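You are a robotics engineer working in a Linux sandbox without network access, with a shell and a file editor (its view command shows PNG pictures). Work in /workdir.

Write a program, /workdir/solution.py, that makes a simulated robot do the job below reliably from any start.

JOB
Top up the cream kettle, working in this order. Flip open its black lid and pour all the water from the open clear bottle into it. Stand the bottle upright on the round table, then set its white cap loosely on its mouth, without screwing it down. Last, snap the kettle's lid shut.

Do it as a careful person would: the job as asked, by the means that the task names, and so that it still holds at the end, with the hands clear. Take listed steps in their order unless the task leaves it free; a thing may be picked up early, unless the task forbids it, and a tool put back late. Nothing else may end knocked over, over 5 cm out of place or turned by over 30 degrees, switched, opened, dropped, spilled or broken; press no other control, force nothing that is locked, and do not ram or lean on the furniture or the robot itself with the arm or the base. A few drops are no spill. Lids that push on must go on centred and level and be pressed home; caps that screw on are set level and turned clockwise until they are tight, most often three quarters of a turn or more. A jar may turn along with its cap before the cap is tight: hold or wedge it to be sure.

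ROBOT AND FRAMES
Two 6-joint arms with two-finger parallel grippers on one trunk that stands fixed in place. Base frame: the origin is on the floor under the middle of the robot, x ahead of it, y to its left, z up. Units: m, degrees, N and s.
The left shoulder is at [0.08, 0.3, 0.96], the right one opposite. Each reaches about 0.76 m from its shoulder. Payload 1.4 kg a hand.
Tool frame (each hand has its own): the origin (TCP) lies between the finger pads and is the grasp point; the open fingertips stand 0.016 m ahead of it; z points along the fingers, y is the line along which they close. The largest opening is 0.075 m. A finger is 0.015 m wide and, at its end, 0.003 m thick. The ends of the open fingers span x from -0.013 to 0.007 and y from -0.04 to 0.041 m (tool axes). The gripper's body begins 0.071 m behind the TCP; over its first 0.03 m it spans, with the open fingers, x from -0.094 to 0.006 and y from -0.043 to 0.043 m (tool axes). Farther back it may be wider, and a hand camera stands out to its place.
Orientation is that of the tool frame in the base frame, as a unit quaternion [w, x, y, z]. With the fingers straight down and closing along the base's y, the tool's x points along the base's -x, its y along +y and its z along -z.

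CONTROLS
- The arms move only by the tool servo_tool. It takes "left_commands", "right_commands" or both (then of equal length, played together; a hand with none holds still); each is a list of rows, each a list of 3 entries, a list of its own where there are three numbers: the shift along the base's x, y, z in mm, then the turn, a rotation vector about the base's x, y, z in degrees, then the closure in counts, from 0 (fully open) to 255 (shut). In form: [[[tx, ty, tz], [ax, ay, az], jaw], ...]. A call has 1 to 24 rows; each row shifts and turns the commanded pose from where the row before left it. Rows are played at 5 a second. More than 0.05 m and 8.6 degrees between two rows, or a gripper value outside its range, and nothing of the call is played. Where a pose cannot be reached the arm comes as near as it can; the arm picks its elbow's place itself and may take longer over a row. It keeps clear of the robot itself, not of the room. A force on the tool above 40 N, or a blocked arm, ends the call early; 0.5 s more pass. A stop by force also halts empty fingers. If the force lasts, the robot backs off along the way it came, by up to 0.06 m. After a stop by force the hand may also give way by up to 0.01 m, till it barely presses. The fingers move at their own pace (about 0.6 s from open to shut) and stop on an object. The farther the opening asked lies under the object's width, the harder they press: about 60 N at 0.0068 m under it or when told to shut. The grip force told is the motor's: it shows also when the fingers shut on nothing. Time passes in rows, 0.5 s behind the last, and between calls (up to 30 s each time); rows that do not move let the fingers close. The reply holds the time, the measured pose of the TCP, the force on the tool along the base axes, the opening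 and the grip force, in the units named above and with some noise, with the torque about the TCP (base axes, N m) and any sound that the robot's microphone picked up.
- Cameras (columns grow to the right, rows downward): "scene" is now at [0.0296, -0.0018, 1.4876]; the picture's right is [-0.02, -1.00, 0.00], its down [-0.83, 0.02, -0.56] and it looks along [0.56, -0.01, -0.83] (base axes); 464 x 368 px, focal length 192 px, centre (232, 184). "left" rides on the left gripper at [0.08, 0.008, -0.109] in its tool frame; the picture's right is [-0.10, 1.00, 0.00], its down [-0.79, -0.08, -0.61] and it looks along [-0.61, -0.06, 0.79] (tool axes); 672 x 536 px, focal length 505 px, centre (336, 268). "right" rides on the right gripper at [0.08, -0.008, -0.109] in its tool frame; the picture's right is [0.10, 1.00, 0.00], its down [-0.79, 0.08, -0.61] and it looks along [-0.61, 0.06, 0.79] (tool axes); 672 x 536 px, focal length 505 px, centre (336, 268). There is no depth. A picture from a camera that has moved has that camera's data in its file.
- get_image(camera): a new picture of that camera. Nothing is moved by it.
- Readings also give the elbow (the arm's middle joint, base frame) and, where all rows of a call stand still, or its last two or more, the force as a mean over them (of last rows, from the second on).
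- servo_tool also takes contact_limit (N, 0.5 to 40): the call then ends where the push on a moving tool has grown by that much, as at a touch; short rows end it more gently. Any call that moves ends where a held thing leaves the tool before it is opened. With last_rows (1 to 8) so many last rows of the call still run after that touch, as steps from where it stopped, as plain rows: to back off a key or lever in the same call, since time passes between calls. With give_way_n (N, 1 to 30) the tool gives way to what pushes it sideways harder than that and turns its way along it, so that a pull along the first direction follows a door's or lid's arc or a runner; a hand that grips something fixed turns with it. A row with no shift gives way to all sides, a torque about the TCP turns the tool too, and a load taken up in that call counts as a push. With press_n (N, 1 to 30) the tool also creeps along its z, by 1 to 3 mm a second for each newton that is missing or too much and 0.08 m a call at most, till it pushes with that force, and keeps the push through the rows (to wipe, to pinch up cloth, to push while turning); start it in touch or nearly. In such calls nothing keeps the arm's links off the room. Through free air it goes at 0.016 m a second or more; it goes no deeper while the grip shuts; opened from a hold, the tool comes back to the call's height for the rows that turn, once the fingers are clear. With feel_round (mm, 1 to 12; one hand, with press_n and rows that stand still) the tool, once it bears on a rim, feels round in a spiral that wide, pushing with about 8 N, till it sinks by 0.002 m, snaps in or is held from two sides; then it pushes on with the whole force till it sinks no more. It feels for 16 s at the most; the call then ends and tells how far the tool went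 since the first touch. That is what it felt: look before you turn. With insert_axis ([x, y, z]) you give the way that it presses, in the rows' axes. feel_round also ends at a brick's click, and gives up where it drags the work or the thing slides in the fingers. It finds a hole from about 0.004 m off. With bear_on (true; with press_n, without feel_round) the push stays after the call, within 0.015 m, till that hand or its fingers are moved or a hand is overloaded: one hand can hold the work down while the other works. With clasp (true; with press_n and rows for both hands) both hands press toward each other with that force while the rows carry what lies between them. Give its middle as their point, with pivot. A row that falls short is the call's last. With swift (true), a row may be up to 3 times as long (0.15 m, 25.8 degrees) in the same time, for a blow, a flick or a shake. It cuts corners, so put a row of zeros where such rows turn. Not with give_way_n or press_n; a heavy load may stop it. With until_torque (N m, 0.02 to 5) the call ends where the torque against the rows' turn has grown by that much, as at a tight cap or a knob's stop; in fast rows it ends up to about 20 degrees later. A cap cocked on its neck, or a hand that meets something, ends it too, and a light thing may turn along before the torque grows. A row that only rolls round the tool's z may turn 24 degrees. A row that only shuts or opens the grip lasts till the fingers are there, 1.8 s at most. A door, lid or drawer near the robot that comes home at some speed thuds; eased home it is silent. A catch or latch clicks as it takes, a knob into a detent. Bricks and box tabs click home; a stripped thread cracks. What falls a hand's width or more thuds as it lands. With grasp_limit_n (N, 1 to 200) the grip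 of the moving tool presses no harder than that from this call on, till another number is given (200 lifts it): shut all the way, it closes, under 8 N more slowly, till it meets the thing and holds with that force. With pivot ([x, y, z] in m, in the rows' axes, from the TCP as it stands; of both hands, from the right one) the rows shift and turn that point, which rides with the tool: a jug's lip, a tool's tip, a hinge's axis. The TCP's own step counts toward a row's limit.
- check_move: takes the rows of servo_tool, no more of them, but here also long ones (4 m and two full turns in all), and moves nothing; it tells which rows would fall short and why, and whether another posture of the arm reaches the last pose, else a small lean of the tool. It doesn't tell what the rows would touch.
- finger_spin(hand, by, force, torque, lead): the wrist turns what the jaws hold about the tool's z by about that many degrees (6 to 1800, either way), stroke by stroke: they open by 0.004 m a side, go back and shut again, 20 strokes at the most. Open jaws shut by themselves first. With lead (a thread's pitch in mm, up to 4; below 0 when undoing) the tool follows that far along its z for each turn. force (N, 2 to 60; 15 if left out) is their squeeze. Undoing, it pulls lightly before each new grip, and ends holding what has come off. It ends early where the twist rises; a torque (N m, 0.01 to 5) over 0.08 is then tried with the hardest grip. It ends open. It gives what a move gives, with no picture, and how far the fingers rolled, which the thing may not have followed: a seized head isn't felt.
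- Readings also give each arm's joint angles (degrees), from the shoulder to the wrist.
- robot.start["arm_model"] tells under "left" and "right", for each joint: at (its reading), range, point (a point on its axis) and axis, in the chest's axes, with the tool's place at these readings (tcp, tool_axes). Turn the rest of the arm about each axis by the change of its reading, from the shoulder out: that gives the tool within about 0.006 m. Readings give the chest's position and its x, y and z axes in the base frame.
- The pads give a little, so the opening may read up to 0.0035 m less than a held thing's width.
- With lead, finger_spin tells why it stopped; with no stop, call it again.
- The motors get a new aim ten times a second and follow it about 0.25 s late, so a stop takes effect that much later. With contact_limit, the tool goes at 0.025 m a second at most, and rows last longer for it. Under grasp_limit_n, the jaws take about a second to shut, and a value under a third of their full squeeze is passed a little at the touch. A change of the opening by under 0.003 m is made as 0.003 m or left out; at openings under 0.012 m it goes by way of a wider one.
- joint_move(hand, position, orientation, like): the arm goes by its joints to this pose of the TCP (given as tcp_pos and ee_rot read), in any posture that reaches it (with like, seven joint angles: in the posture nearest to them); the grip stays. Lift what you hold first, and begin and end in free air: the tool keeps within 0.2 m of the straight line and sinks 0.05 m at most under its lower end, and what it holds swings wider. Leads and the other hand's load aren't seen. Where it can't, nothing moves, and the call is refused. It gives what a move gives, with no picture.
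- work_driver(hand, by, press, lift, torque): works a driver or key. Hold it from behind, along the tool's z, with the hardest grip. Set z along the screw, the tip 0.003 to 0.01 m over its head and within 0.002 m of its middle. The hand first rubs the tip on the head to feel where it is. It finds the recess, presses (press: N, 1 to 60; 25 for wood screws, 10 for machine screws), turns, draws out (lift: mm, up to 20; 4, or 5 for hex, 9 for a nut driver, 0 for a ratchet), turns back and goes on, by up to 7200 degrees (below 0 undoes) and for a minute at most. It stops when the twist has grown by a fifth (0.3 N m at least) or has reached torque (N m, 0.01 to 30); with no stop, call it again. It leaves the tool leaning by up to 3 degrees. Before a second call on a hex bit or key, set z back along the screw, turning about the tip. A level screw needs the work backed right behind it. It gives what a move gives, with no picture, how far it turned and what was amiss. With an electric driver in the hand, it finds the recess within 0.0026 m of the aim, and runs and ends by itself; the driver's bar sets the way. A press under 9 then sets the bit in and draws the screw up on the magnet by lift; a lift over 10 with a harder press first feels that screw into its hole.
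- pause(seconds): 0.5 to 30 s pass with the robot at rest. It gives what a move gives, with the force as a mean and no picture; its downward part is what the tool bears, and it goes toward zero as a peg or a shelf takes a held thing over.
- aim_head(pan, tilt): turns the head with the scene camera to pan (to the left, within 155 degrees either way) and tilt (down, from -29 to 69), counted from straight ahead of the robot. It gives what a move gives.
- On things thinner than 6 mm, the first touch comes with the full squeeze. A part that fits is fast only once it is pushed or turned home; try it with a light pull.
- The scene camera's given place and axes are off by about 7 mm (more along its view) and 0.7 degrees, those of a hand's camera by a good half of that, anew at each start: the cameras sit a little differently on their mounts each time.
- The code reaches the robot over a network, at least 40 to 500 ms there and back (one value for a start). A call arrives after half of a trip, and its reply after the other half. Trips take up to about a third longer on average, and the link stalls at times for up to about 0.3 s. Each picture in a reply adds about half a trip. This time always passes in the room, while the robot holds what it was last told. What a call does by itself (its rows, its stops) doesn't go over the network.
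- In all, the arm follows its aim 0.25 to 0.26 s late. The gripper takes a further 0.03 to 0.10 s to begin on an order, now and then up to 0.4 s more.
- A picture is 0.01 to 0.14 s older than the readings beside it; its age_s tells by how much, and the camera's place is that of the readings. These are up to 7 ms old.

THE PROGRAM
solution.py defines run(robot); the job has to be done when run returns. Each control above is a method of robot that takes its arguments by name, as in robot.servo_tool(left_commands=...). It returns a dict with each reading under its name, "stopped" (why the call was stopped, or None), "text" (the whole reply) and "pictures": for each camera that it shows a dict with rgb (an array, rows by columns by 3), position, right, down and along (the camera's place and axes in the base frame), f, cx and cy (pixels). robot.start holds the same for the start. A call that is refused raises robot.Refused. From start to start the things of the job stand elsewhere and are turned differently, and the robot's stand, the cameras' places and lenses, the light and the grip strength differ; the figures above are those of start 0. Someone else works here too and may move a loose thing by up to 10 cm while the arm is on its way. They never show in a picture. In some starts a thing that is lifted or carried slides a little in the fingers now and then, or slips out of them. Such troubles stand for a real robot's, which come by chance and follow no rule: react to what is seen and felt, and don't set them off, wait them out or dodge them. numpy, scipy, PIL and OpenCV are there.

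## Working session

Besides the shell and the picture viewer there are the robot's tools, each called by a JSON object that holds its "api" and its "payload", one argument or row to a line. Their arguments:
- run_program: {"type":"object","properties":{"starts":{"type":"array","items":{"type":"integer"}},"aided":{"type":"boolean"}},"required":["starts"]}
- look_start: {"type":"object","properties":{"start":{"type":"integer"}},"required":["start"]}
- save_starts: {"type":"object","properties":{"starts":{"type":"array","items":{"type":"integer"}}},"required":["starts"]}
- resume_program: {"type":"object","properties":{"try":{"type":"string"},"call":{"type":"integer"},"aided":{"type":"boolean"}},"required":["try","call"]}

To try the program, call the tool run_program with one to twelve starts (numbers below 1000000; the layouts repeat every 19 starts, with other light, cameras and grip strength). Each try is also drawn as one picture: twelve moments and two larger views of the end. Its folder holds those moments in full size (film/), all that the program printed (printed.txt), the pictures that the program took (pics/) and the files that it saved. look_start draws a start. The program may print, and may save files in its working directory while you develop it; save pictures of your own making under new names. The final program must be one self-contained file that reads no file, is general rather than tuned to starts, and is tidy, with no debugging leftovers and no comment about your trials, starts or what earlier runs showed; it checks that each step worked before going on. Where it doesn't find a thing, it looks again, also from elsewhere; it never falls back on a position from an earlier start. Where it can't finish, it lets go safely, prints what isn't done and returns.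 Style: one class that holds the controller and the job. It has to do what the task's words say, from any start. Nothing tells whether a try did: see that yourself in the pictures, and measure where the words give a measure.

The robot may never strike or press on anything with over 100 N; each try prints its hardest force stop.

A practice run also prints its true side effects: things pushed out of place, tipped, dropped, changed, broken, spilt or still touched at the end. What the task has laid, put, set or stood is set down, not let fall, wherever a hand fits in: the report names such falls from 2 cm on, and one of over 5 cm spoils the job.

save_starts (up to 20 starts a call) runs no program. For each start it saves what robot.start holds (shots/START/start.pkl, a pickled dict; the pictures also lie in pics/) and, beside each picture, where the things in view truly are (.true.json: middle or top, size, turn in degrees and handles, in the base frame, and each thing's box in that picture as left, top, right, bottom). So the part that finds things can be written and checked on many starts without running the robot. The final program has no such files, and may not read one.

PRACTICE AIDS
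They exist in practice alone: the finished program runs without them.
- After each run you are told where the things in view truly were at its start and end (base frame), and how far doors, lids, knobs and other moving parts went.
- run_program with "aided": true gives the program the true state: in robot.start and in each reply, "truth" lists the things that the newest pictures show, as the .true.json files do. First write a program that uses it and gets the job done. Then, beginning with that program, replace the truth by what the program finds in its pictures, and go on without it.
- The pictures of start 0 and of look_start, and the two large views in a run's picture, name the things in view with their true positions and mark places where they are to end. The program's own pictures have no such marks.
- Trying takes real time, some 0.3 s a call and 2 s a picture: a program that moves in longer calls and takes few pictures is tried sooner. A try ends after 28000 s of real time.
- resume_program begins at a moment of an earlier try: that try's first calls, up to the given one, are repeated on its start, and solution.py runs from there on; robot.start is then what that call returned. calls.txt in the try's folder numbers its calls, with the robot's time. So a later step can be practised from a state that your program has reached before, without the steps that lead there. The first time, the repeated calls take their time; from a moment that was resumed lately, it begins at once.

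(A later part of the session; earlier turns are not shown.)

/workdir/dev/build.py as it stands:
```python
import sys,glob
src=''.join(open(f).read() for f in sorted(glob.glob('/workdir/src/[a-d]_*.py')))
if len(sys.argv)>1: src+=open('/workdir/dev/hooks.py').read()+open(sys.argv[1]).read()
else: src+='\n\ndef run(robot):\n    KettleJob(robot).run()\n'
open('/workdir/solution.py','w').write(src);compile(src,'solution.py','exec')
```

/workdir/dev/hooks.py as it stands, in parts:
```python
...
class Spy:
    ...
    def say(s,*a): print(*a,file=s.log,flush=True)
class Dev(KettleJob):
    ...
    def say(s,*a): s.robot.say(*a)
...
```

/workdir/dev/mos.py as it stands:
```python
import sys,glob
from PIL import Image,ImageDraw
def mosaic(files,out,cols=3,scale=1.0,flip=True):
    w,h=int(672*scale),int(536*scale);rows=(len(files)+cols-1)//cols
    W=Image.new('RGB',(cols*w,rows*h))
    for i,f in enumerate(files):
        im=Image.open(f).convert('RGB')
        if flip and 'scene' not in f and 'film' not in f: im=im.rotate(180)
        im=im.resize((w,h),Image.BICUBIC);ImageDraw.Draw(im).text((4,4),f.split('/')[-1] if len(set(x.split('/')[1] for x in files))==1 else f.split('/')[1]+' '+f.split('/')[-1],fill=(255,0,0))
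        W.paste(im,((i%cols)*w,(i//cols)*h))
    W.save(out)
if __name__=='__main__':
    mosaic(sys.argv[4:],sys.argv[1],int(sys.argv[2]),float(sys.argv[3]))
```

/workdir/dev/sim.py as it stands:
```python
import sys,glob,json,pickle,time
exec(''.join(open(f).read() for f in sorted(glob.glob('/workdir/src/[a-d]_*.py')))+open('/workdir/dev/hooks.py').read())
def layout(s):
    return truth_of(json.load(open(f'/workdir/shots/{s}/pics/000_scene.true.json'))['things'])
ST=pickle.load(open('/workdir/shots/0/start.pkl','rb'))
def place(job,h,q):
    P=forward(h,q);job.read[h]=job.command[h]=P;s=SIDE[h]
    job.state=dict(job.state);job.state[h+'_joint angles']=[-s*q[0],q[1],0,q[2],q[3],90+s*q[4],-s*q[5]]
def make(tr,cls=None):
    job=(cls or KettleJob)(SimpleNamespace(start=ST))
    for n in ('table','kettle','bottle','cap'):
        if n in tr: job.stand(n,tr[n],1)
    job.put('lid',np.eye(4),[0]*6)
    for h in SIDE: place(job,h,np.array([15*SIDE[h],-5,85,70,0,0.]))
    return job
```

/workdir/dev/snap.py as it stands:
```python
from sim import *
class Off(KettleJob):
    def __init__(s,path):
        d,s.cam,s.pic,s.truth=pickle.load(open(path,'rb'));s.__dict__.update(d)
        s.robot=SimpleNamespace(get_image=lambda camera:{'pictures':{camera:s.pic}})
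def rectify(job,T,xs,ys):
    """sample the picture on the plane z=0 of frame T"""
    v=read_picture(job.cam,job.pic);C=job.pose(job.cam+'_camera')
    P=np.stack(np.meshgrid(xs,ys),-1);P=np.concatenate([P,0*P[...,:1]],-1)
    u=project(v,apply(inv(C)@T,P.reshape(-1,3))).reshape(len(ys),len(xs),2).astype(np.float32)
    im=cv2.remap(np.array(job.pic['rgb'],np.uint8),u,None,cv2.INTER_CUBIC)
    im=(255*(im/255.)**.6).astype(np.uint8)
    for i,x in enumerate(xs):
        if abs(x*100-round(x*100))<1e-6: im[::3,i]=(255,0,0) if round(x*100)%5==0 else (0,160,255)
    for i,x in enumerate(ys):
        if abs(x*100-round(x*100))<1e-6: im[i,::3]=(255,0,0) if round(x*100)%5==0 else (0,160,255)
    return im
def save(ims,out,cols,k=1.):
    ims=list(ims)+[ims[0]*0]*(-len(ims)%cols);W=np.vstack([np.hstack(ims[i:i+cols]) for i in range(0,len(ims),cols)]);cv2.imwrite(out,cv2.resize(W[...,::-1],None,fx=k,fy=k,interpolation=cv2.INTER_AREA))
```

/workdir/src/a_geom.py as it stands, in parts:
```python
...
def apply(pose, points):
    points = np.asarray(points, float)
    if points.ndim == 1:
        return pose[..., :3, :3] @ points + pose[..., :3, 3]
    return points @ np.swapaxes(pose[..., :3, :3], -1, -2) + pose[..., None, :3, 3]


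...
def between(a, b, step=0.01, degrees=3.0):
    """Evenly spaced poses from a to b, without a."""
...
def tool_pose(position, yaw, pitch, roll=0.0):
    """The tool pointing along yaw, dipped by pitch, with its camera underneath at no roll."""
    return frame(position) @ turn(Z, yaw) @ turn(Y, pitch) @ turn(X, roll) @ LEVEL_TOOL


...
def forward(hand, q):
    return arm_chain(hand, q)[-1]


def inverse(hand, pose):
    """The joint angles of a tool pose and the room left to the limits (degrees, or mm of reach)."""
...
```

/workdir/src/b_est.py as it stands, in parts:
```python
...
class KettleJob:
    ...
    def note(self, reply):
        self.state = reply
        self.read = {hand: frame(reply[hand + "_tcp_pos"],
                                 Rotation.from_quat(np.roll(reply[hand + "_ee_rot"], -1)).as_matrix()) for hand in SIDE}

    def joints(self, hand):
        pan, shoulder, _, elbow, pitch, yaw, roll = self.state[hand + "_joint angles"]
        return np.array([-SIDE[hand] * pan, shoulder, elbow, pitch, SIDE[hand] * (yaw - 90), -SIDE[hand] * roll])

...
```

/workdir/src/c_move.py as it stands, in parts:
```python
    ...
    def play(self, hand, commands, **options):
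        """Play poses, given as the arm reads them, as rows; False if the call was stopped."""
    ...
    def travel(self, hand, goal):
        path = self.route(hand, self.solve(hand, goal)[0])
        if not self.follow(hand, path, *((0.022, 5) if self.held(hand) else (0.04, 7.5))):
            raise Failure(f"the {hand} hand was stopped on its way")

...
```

View /tmp/m.png

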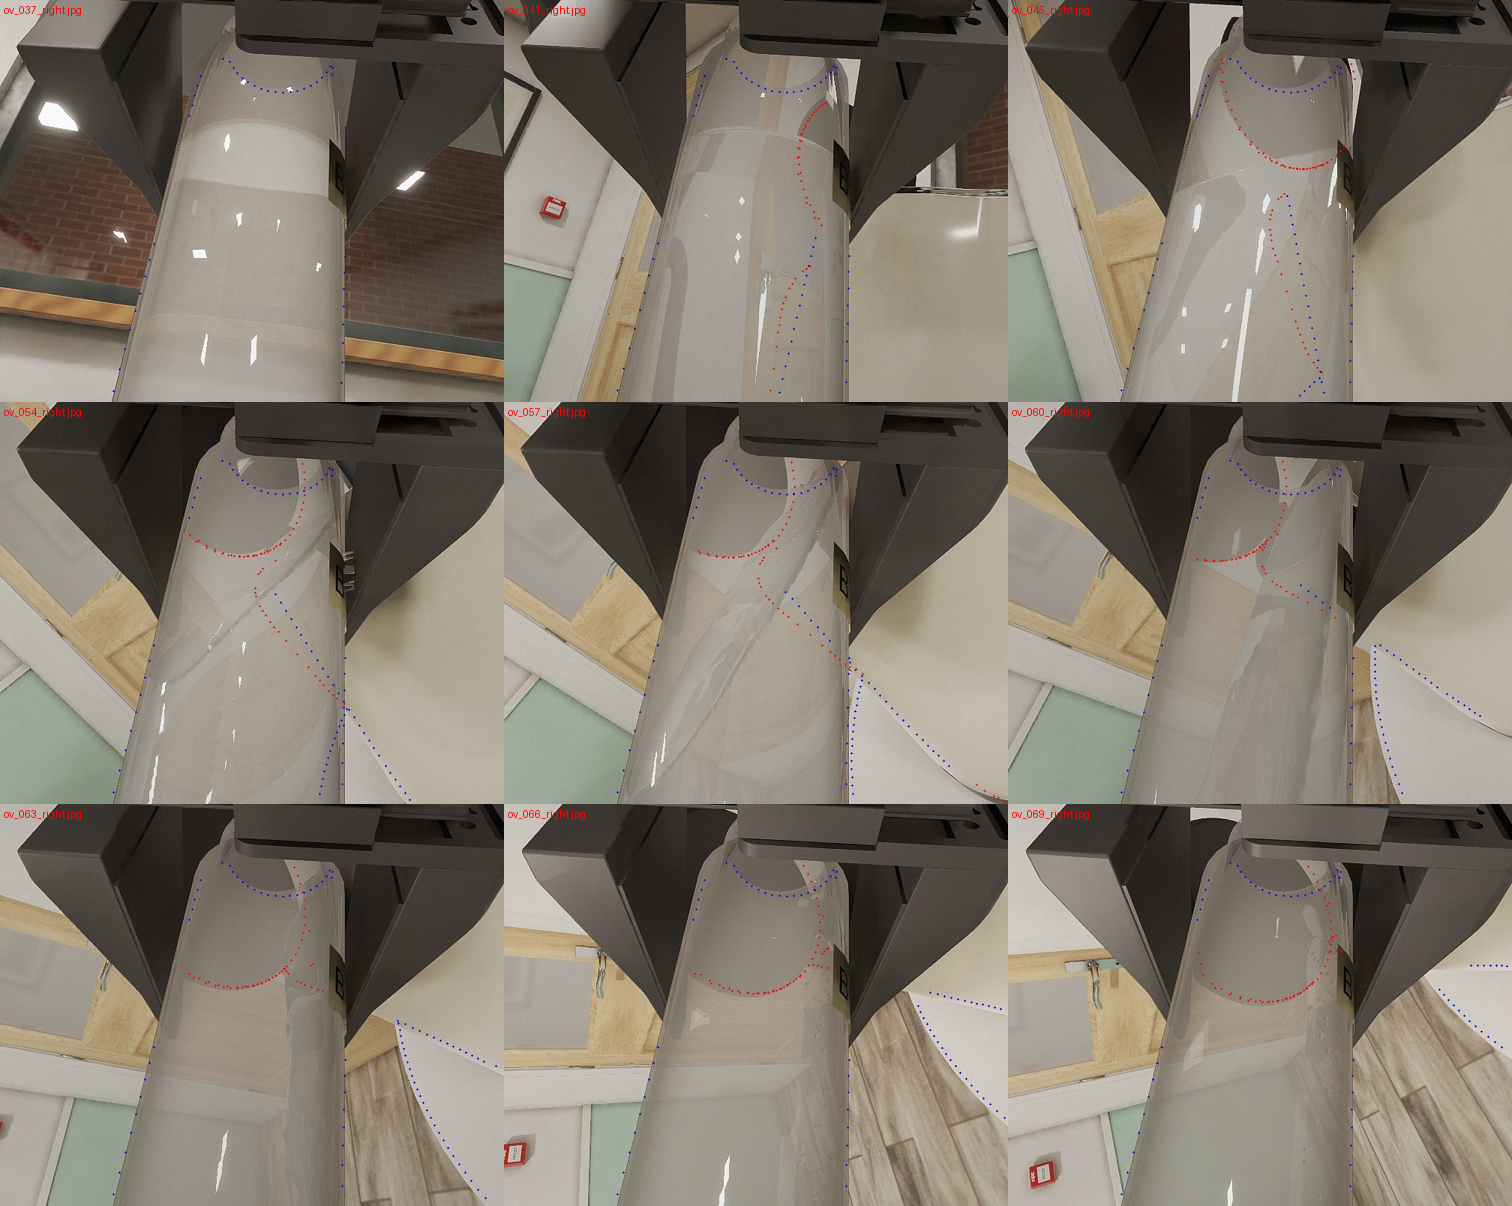

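```bash
cd /workdir/runs/011_start5 && python3 - <<'EOF'
import cv2,numpy as np
ims=[]
for n in ('077','081','084','088','092','095'):
    im=cv2.imread(f'pics/{n}_right.png')[::-1,::-1][20:400,230:480].astype(np.float32)
    im=np.clip((im-100)*2.6,0,255).astype(np.uint8)
    ims.append(cv2.resize(im,None,fx=2,fy=2,interpolation=cv2.INTER_CUBIC))
cv2.imwrite('/tmp/m.png',np.vstack([np.hstack(ims[:3]),np.hstack(ims[3:])]))
EOF
```

```text
(no output)
```

View /tmp/m.png

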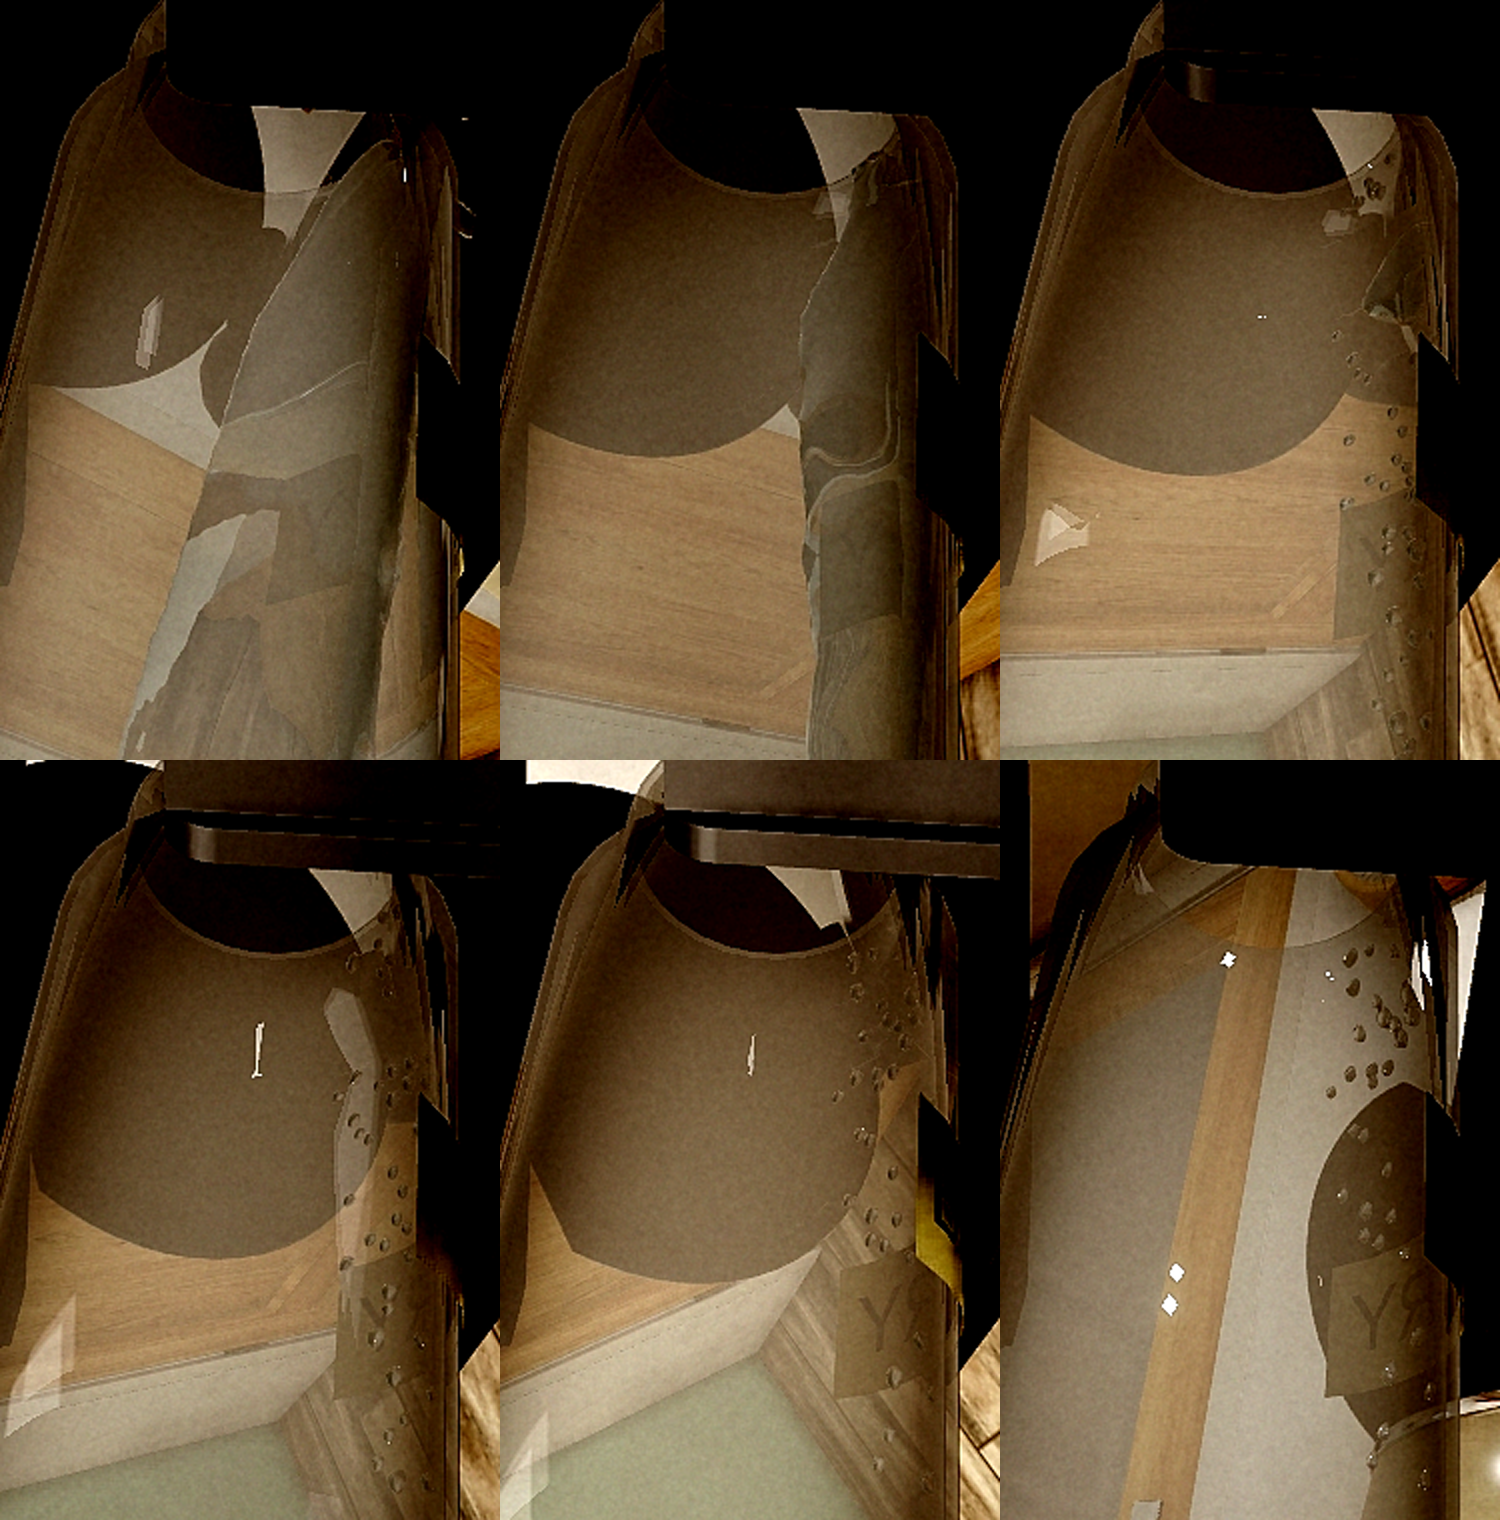

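```bash
cd /workdir/dev && cat > sag.py <<'EOF'
from snap import *
for f in sorted(glob.glob('/workdir/runs/011_start5/snap_*.pkl')):
    j=Off(f);h='right'
    qc=inverse(h,j.command[h])[0];qr=j.joints(h);qi=inverse(h,j.read[h])[0]
    com=j.mean['bottle'][:3,3]+j.mean['bottle'][:3,2]*.06 if j.holder['bottle'] else np.zeros(3)
    J=(apply(forward(h,qr+np.eye(6)*.01),com)-apply(forward(h,qr),com))[:,2]/np.radians(.01)
    print(f[-7:-4],'sag',(qi-qc).round(1),'lever',(-J).round(2),'ik-read',(qi-qr).round(1), j.state.get('right_ft_force'))
EOF
python3 sag.py
```

```text
028 sag [-0.1 -0.7  0.  -0.1 -0.5  0.5] lever [-0.    0.34  0.3   0.05 -0.01  0.  ] ik-read [-0.1  0.1  0.  -0.1  0.  -0. ] [4.1, -0.7, 3.0]
030 sag [-0.2 -0.1 -0.4 -0.1  0.2  0.3] lever [-0.    0.39  0.23  0.17  0.03 -0.  ] ik-read [-0.   0.2 -0.1 -0.1 -0.1  0.1] [0.3, 0.1, -1.4]
033 sag [-0.1  0.2 -0.4  0.1 -0.3  0.3] lever [-0.    0.42  0.25  0.18  0.02 -0.  ] ik-read [ 0.   0.1 -0.1  0.1 -0.1  0.1] [-2.3, -1.6, 2.4]
037 sag [-0.2  0.5 -0.4 -0.   0.5 -0.5] lever [-0.    0.47  0.28  0.19  0.02 -0.  ] ik-read [-0.   0.1 -0.  -0.  -0.1  0.1] [-0.7, -0.5, 1.7]
039 sag [-0.2  3.1  0.3  2.3  0.7 -0.2] lever [-0.    0.46  0.3   0.18  0.03  0.  ] ik-read [-0.1  0.2 -0.  -0.1 -0.1  0.1] [2.2, 2.0, -6.3]
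041 sag [-0.5  1.1  1.4  3.4  0.6 -0.7] lever [-0.    0.54  0.39  0.21  0.01  0.  ] ik-read [-0.1  0.2 -0.2 -0.  -0.  -0. ] [-3.6, -4.9, -2.6]
042 sag [-0.5  1.1  1.4  3.4  0.7 -0.7] lever [-0.    0.54  0.39  0.21  0.01  0.  ] ik-read [-0.1  0.2 -0.2 -0.   0.  -0. ] [-3.6, -4.9, -2.6]
045 sag [-0.2  1.2  1.7  1.9 -0.  -2.2] lever [-0.    0.54  0.4   0.16 -0.02 -0.03] ik-read [-0.1  0.2 -0.1 -0.1 -0.  -0. ] [-3.4, -3.7, -3.3]
048 sag [ 0.1  0.9  2.2  1.  -0.9 -2.2] lever [-0.    0.54  0.39  0.15 -0.04 -0.04] ik-read [-0.   0.2 -0.1 -0.1 -0.  -0. ] [-4.6, -3.4, -3.6]
051 sag [-0.1  1.   2.1  1.  -0.9 -2.4] lever [-0.    0.54  0.38  0.14 -0.05 -0.05] ik-read [-0.   0.1 -0.  -0.1 -0.   0. ] [-5.1, -4.6, -3.0]
054 sag [-0.2  1.   1.9  0.8 -1.3 -2.5] lever [-0.    0.54  0.36  0.12 -0.08 -0.06] ik-read [ 0.   0.2 -0.1 -0.1 -0.1 -0. ] [-6.3, -3.5, -3.7]
057 sag [-0.1  0.8  2.   0.3 -1.8 -2.9] lever [-0.    0.53  0.34  0.1  -0.1  -0.06] ik-read [ 0.   0.1 -0.1 -0.1 -0.1  0. ] [-7.8, -4.0, -3.8]
060 sag [-0.   0.9  1.5  0.4 -1.8 -2.6] lever [-0.    0.53  0.33  0.08 -0.11 -0.07] ik-read [ 0.1  0.   0.1 -0.2 -0.1 -0. ] [-6.6, -3.1, -3.2]
063 sag [-0.1  0.7  0.   0.1 -0.4 -2.3] lever [-0.    0.53  0.32  0.06 -0.12 -0.07] ik-read [ 0.1  0.1 -0.  -0.1 -0.   0. ] [-7.2, -2.9, -1.7]
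066 sag [ 0.  -0.   0.6 -0.2 -0.4 -1.5] lever [-0.    0.53  0.31  0.06 -0.12 -0.07] ik-read [ 0.1  0.   0.2 -0.2 -0.1 -0. ] [-7.1, -3.3, -1.6]
069 sag [ 0.   0.   0.4 -0.5 -0.2 -1.7] lever [-0.    0.54  0.31  0.06 -0.11 -0.07] ik-read [ 0.1 -0.   0.1 -0.2 -0.   0.1] [-5.2, -1.7, -0.9]
072 sag [ 0.   0.8  0.8 -1.5 -0.2 -0.8] lever [-0.    0.55  0.32  0.07 -0.08 -0.06] ik-read [ 0.1  0.   0.2 -0.3 -0.   0.1] [2.2, 1.7, 0.3]
073 sag [ 0.   0.8  0.8 -1.5 -0.2 -0.8] lever [-0.    0.55  0.32  0.07 -0.08 -0.06] ik-read [ 0.1  0.   0.2 -0.3 -0.   0.1] [2.2, 1.7, 0.3]
075 sag [-0.4  0.2 -0.3  0.7  0.5 -0.4] lever [-0.    0.56  0.41  0.23  0.01  0.  ] ik-read [-0.1  0.2 -0.2 -0.  -0.   0. ] [0.4, -0.1, 2.1]
076 sag [-0.4  0.2 -0.3  0.7  0.5 -0.4] lever [-0.    0.56  0.41  0.23  0.01  0.  ] ik-read [-0.1  0.2 -0.2 -0.  -0.   0. ] [0.4, -0.1, 2.1]
```

```bash
cd /workdir && cat > dev/x6.py <<'EOF'

def run(robot):
    j=Dev(robot,'011_start5/state_back');h='left'
    j.travel(h,tool_pose((.5,.38,1.0),0,60))
    q0=inverse(h,j.command[h])[0]
    def go(d,tag=''):
        j.play(h,between(j.command[h],forward(h,q0+d),.03,6));j.say('   ',tag,'cmd %.2f'%d,'read',inverse(h,j.read[h])[0]-q0)
    def wait():
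        j.note(j.robot.pause(seconds=1));j.say('    wait','read',inverse(h,j.read[h])[0]-q0)
    go(-3);wait();go(0);wait();wait()
    for d in np.arange(-.2,-2.1,-.2): go(d)
    wait()
    for d in np.arange(-1.8,.1,.2): go(d)
    wait()
    for d in (.5,1,1.5,2,0,-.1,-.2,-.3,1,1.1,1.2,1.3): go(d)
    wait()
    for a in (1,-1):
        go(3*a);j.play(h,forward(h,q0+a*np.array([0,-1,-1,.8,.8,-.6,-.6,.45,.45,-.3,-.3,.15,.15,0,0])[:,None]));j.say('    dither',inverse(h,j.read[h])[0]-q0);wait()
        go(3*a);j.play(h,forward(h,q0+a*np.array([0,-1.5,1.4,-1.3,1.2,-1.1,1,-.9,.8,-.7,.6,-.5,.4,-.2,0])[:,None]));j.say('    dither2',inverse(h,j.read[h])[0]-q0);wait()
EOF
python3 dev/build.py dev/x6.py
```

```text
(no output)
```

{"api": "resume_program", "payload": {
  "try": "011_start5",
  "call": 76,
  "aided": true
}}

```text
start 5: the program crashed; ended at 168 s after 43 calls; force stops 0; side effects: berry squeeze is still touched; picture: runs/012_start5/film.png
truly, at the start (base frame, m): kettle lid middle [0.551, 0.132, 0.919], turned to -0.0 degrees (shut 0.0, open 82.0); berry squeeze bottle middle [0.538, -0.138, 0.807], turned -5.0 degrees; kettle middle [0.559, 0.159, 0.818], turned 73.0 degrees; second bistro table top top [0.58, 0.0, 0.72], turned 0.0 degrees; berry squeeze bottle cap middle [0.42, -0.186, 0.745], turned 0.0 degrees; kettle switch middle [0.659, 0.153, 0.742], turned to -0.0 degrees (shut 0.0, open 14.0)
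truly, at the end (base frame, m): kettle lid middle [0.565, 0.18, 0.976], turned to 81.8 degrees (shut 0.0, open 82.0); berry squeeze bottle middle [0.428, 0.139, 0.899], turned 52.0 degrees; kettle middle [0.559, 0.159, 0.818], turned 73.0 degrees; second bistro table top top [0.58, 0.0, 0.72], turned 0.0 degrees; kettle switch middle [0.659, 0.153, 0.742], turned to 0.0 degrees (shut 0.0, open 14.0)
truly, parts that move: kettle lid turns from 0 (shut) to 82 (open) degrees: -0 at the start, -0 to 82 on the way, 81.8 at the end; kettle switch turns from 0 (shut) to 14 (open) degrees: -0 at the start, -0 to -0 on the way, 0 at the end
Traceback (most recent call last):
  File "solution.py", line 1190, in run
    go(3*a);j.play(h,forward(h,q0+a*np.array([0,-1,-1,.8,.8,-.6,-.6,.45,.45,-.3,-.3,.15,.15,0,0])[:,None]));j.say('    dither',inverse(h,j.read[h])[0]-q0);wait()
            ~~~~~~^^^^^^^^^^^^^^^^^^^^^^^^^^^^^^^^^^^^^^^^^^^^^^^^^^^^^^^^^^^^^^^^^^^^^^^^^^^^^^^^^^^^^^^^^
  File "solution.py", line 776, in play
    self.note(self.robot.servo_tool(**{hand + "_commands": rows}, **options))
              ~~~~~~~~~~~~~~~~~~~~~^^^^^^^^^^^^^^^^^^^^^^^^^^^^^^^^^^^^^^^^^
  File "solution.py", line 1131, in f
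    r=getattr(s.robot,k)(**kw);s.n+=1;s.take(r)
Refused: row 1 steps farther than a row can; nothing moved
```

```bash
cd /workdir && grep -v '^#' runs/012_start5/trace.txt
```

```text
     cmd -3.00 read [-2.961 -2.051 -2.066 -2.912 -2.796 -2.784]
    wait read [-2.978 -2.018 -2.18  -2.834 -2.787 -2.797]
     cmd 0.00 read [-0.356 -0.669  0.96  -1.539 -0.218 -0.466]
    wait read [-0.339 -0.687  1.006 -1.559 -0.258 -0.34 ]
    wait read [-0.336 -0.713  1.065 -1.592 -0.259 -0.337]
     cmd -0.20 read [-0.373 -0.343  0.872 -1.024 -0.314 -0.456]
     cmd -0.40 read [-0.528 -0.412  0.675 -1.25  -0.26  -0.393]
     cmd -0.60 read [-0.572 -0.456  0.673 -1.323 -0.447 -0.617]
     cmd -0.80 read [-0.68  -0.432  0.115 -1.452 -0.743 -0.738]
     cmd -1.00 read [-0.9   -0.492 -0.375 -1.266 -0.82  -0.889]
     cmd -1.20 read [-1.11  -0.565 -0.251 -1.674 -0.933 -0.92 ]
     cmd -1.40 read [-1.275 -0.536 -0.513 -1.776 -1.221 -1.196]
     cmd -1.60 read [-1.462 -0.767 -0.369 -1.944 -1.296 -1.307]
     cmd -1.80 read [-1.633 -1.118 -0.64  -2.256 -1.762 -1.336]
     cmd -2.00 read [-1.785 -1.263 -0.57  -2.503 -1.974 -1.821]
    wait read [-1.8   -1.235 -0.633 -2.462 -2.    -1.723]
     cmd -1.80 read [-1.718 -1.215 -0.637 -2.475 -2.012 -1.765]
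     cmd -1.60 read [-1.551 -1.21  -0.647 -2.36  -1.951 -1.69 ]
     cmd -1.40 read [-1.504 -1.135 -0.695 -2.046 -1.712 -1.54 ]
     cmd -1.20 read [-1.352 -1.141 -0.542 -1.95  -1.544 -1.316]
     cmd -1.00 read [-1.158 -1.22  -0.204 -1.98  -1.514 -1.095]
     cmd -0.80 read [-1.009 -1.215 -0.04  -1.946 -1.093 -0.921]
     cmd -0.60 read [-0.927 -0.962 -0.047 -1.488 -0.858 -0.955]
     cmd -0.40 read [-0.631 -0.681  0.072 -1.048 -0.706 -0.432]
     cmd -0.20 read [-0.417 -0.716  0.577 -1.272 -0.608 -0.41 ]
     cmd -0.00 read [-0.228 -0.391  0.51  -0.94  -0.538 -0.039]
    wait read [-0.236 -0.289  0.399 -0.822 -0.516 -0.034]
     cmd 0.50 read [ 0.286  0.005  0.784 -0.473  0.034  0.354]
     cmd 1.00 read [0.718 0.68  1.525 0.187 0.52  0.572]
     cmd 1.50 read [1.257 1.119 1.759 0.532 1.043 1.184]
     cmd 2.00 read [1.776 1.785 2.324 1.226 1.549 1.807]
     cmd 0.00 read [-0.065  0.944  1.191  0.147  0.427  0.233]
     cmd -0.10 read [-0.104  0.659  1.076 -0.096  0.032 -0.066]
     cmd -0.20 read [-0.164  0.569  0.915 -0.472  0.041 -0.048]
     cmd -0.30 read [-0.309  0.425  0.872 -0.648 -0.026 -0.355]
     cmd 1.00 read [ 0.725  0.509  1.465 -0.212  0.715  0.708]
     cmd 1.10 read [0.835 0.678 1.775 0.145 0.811 0.893]
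     cmd 1.20 read [0.926 0.705 1.899 0.222 0.809 0.997]
     cmd 1.30 read [1.082 1.025 2.1   0.556 0.807 1.086]
    wait read [1.096 1.032 2.067 0.583 0.801 1.098]
     cmd 3.00 read [2.768 2.586 3.178 2.468 2.666 2.585]
```

```bash
cd /workdir && python3 dev/mos.py /tmp/m.png 2 1.1 $(ls runs/011_start5/ov_0{30,33,37,39}_right.jpg)
```

```text
(no output)
```

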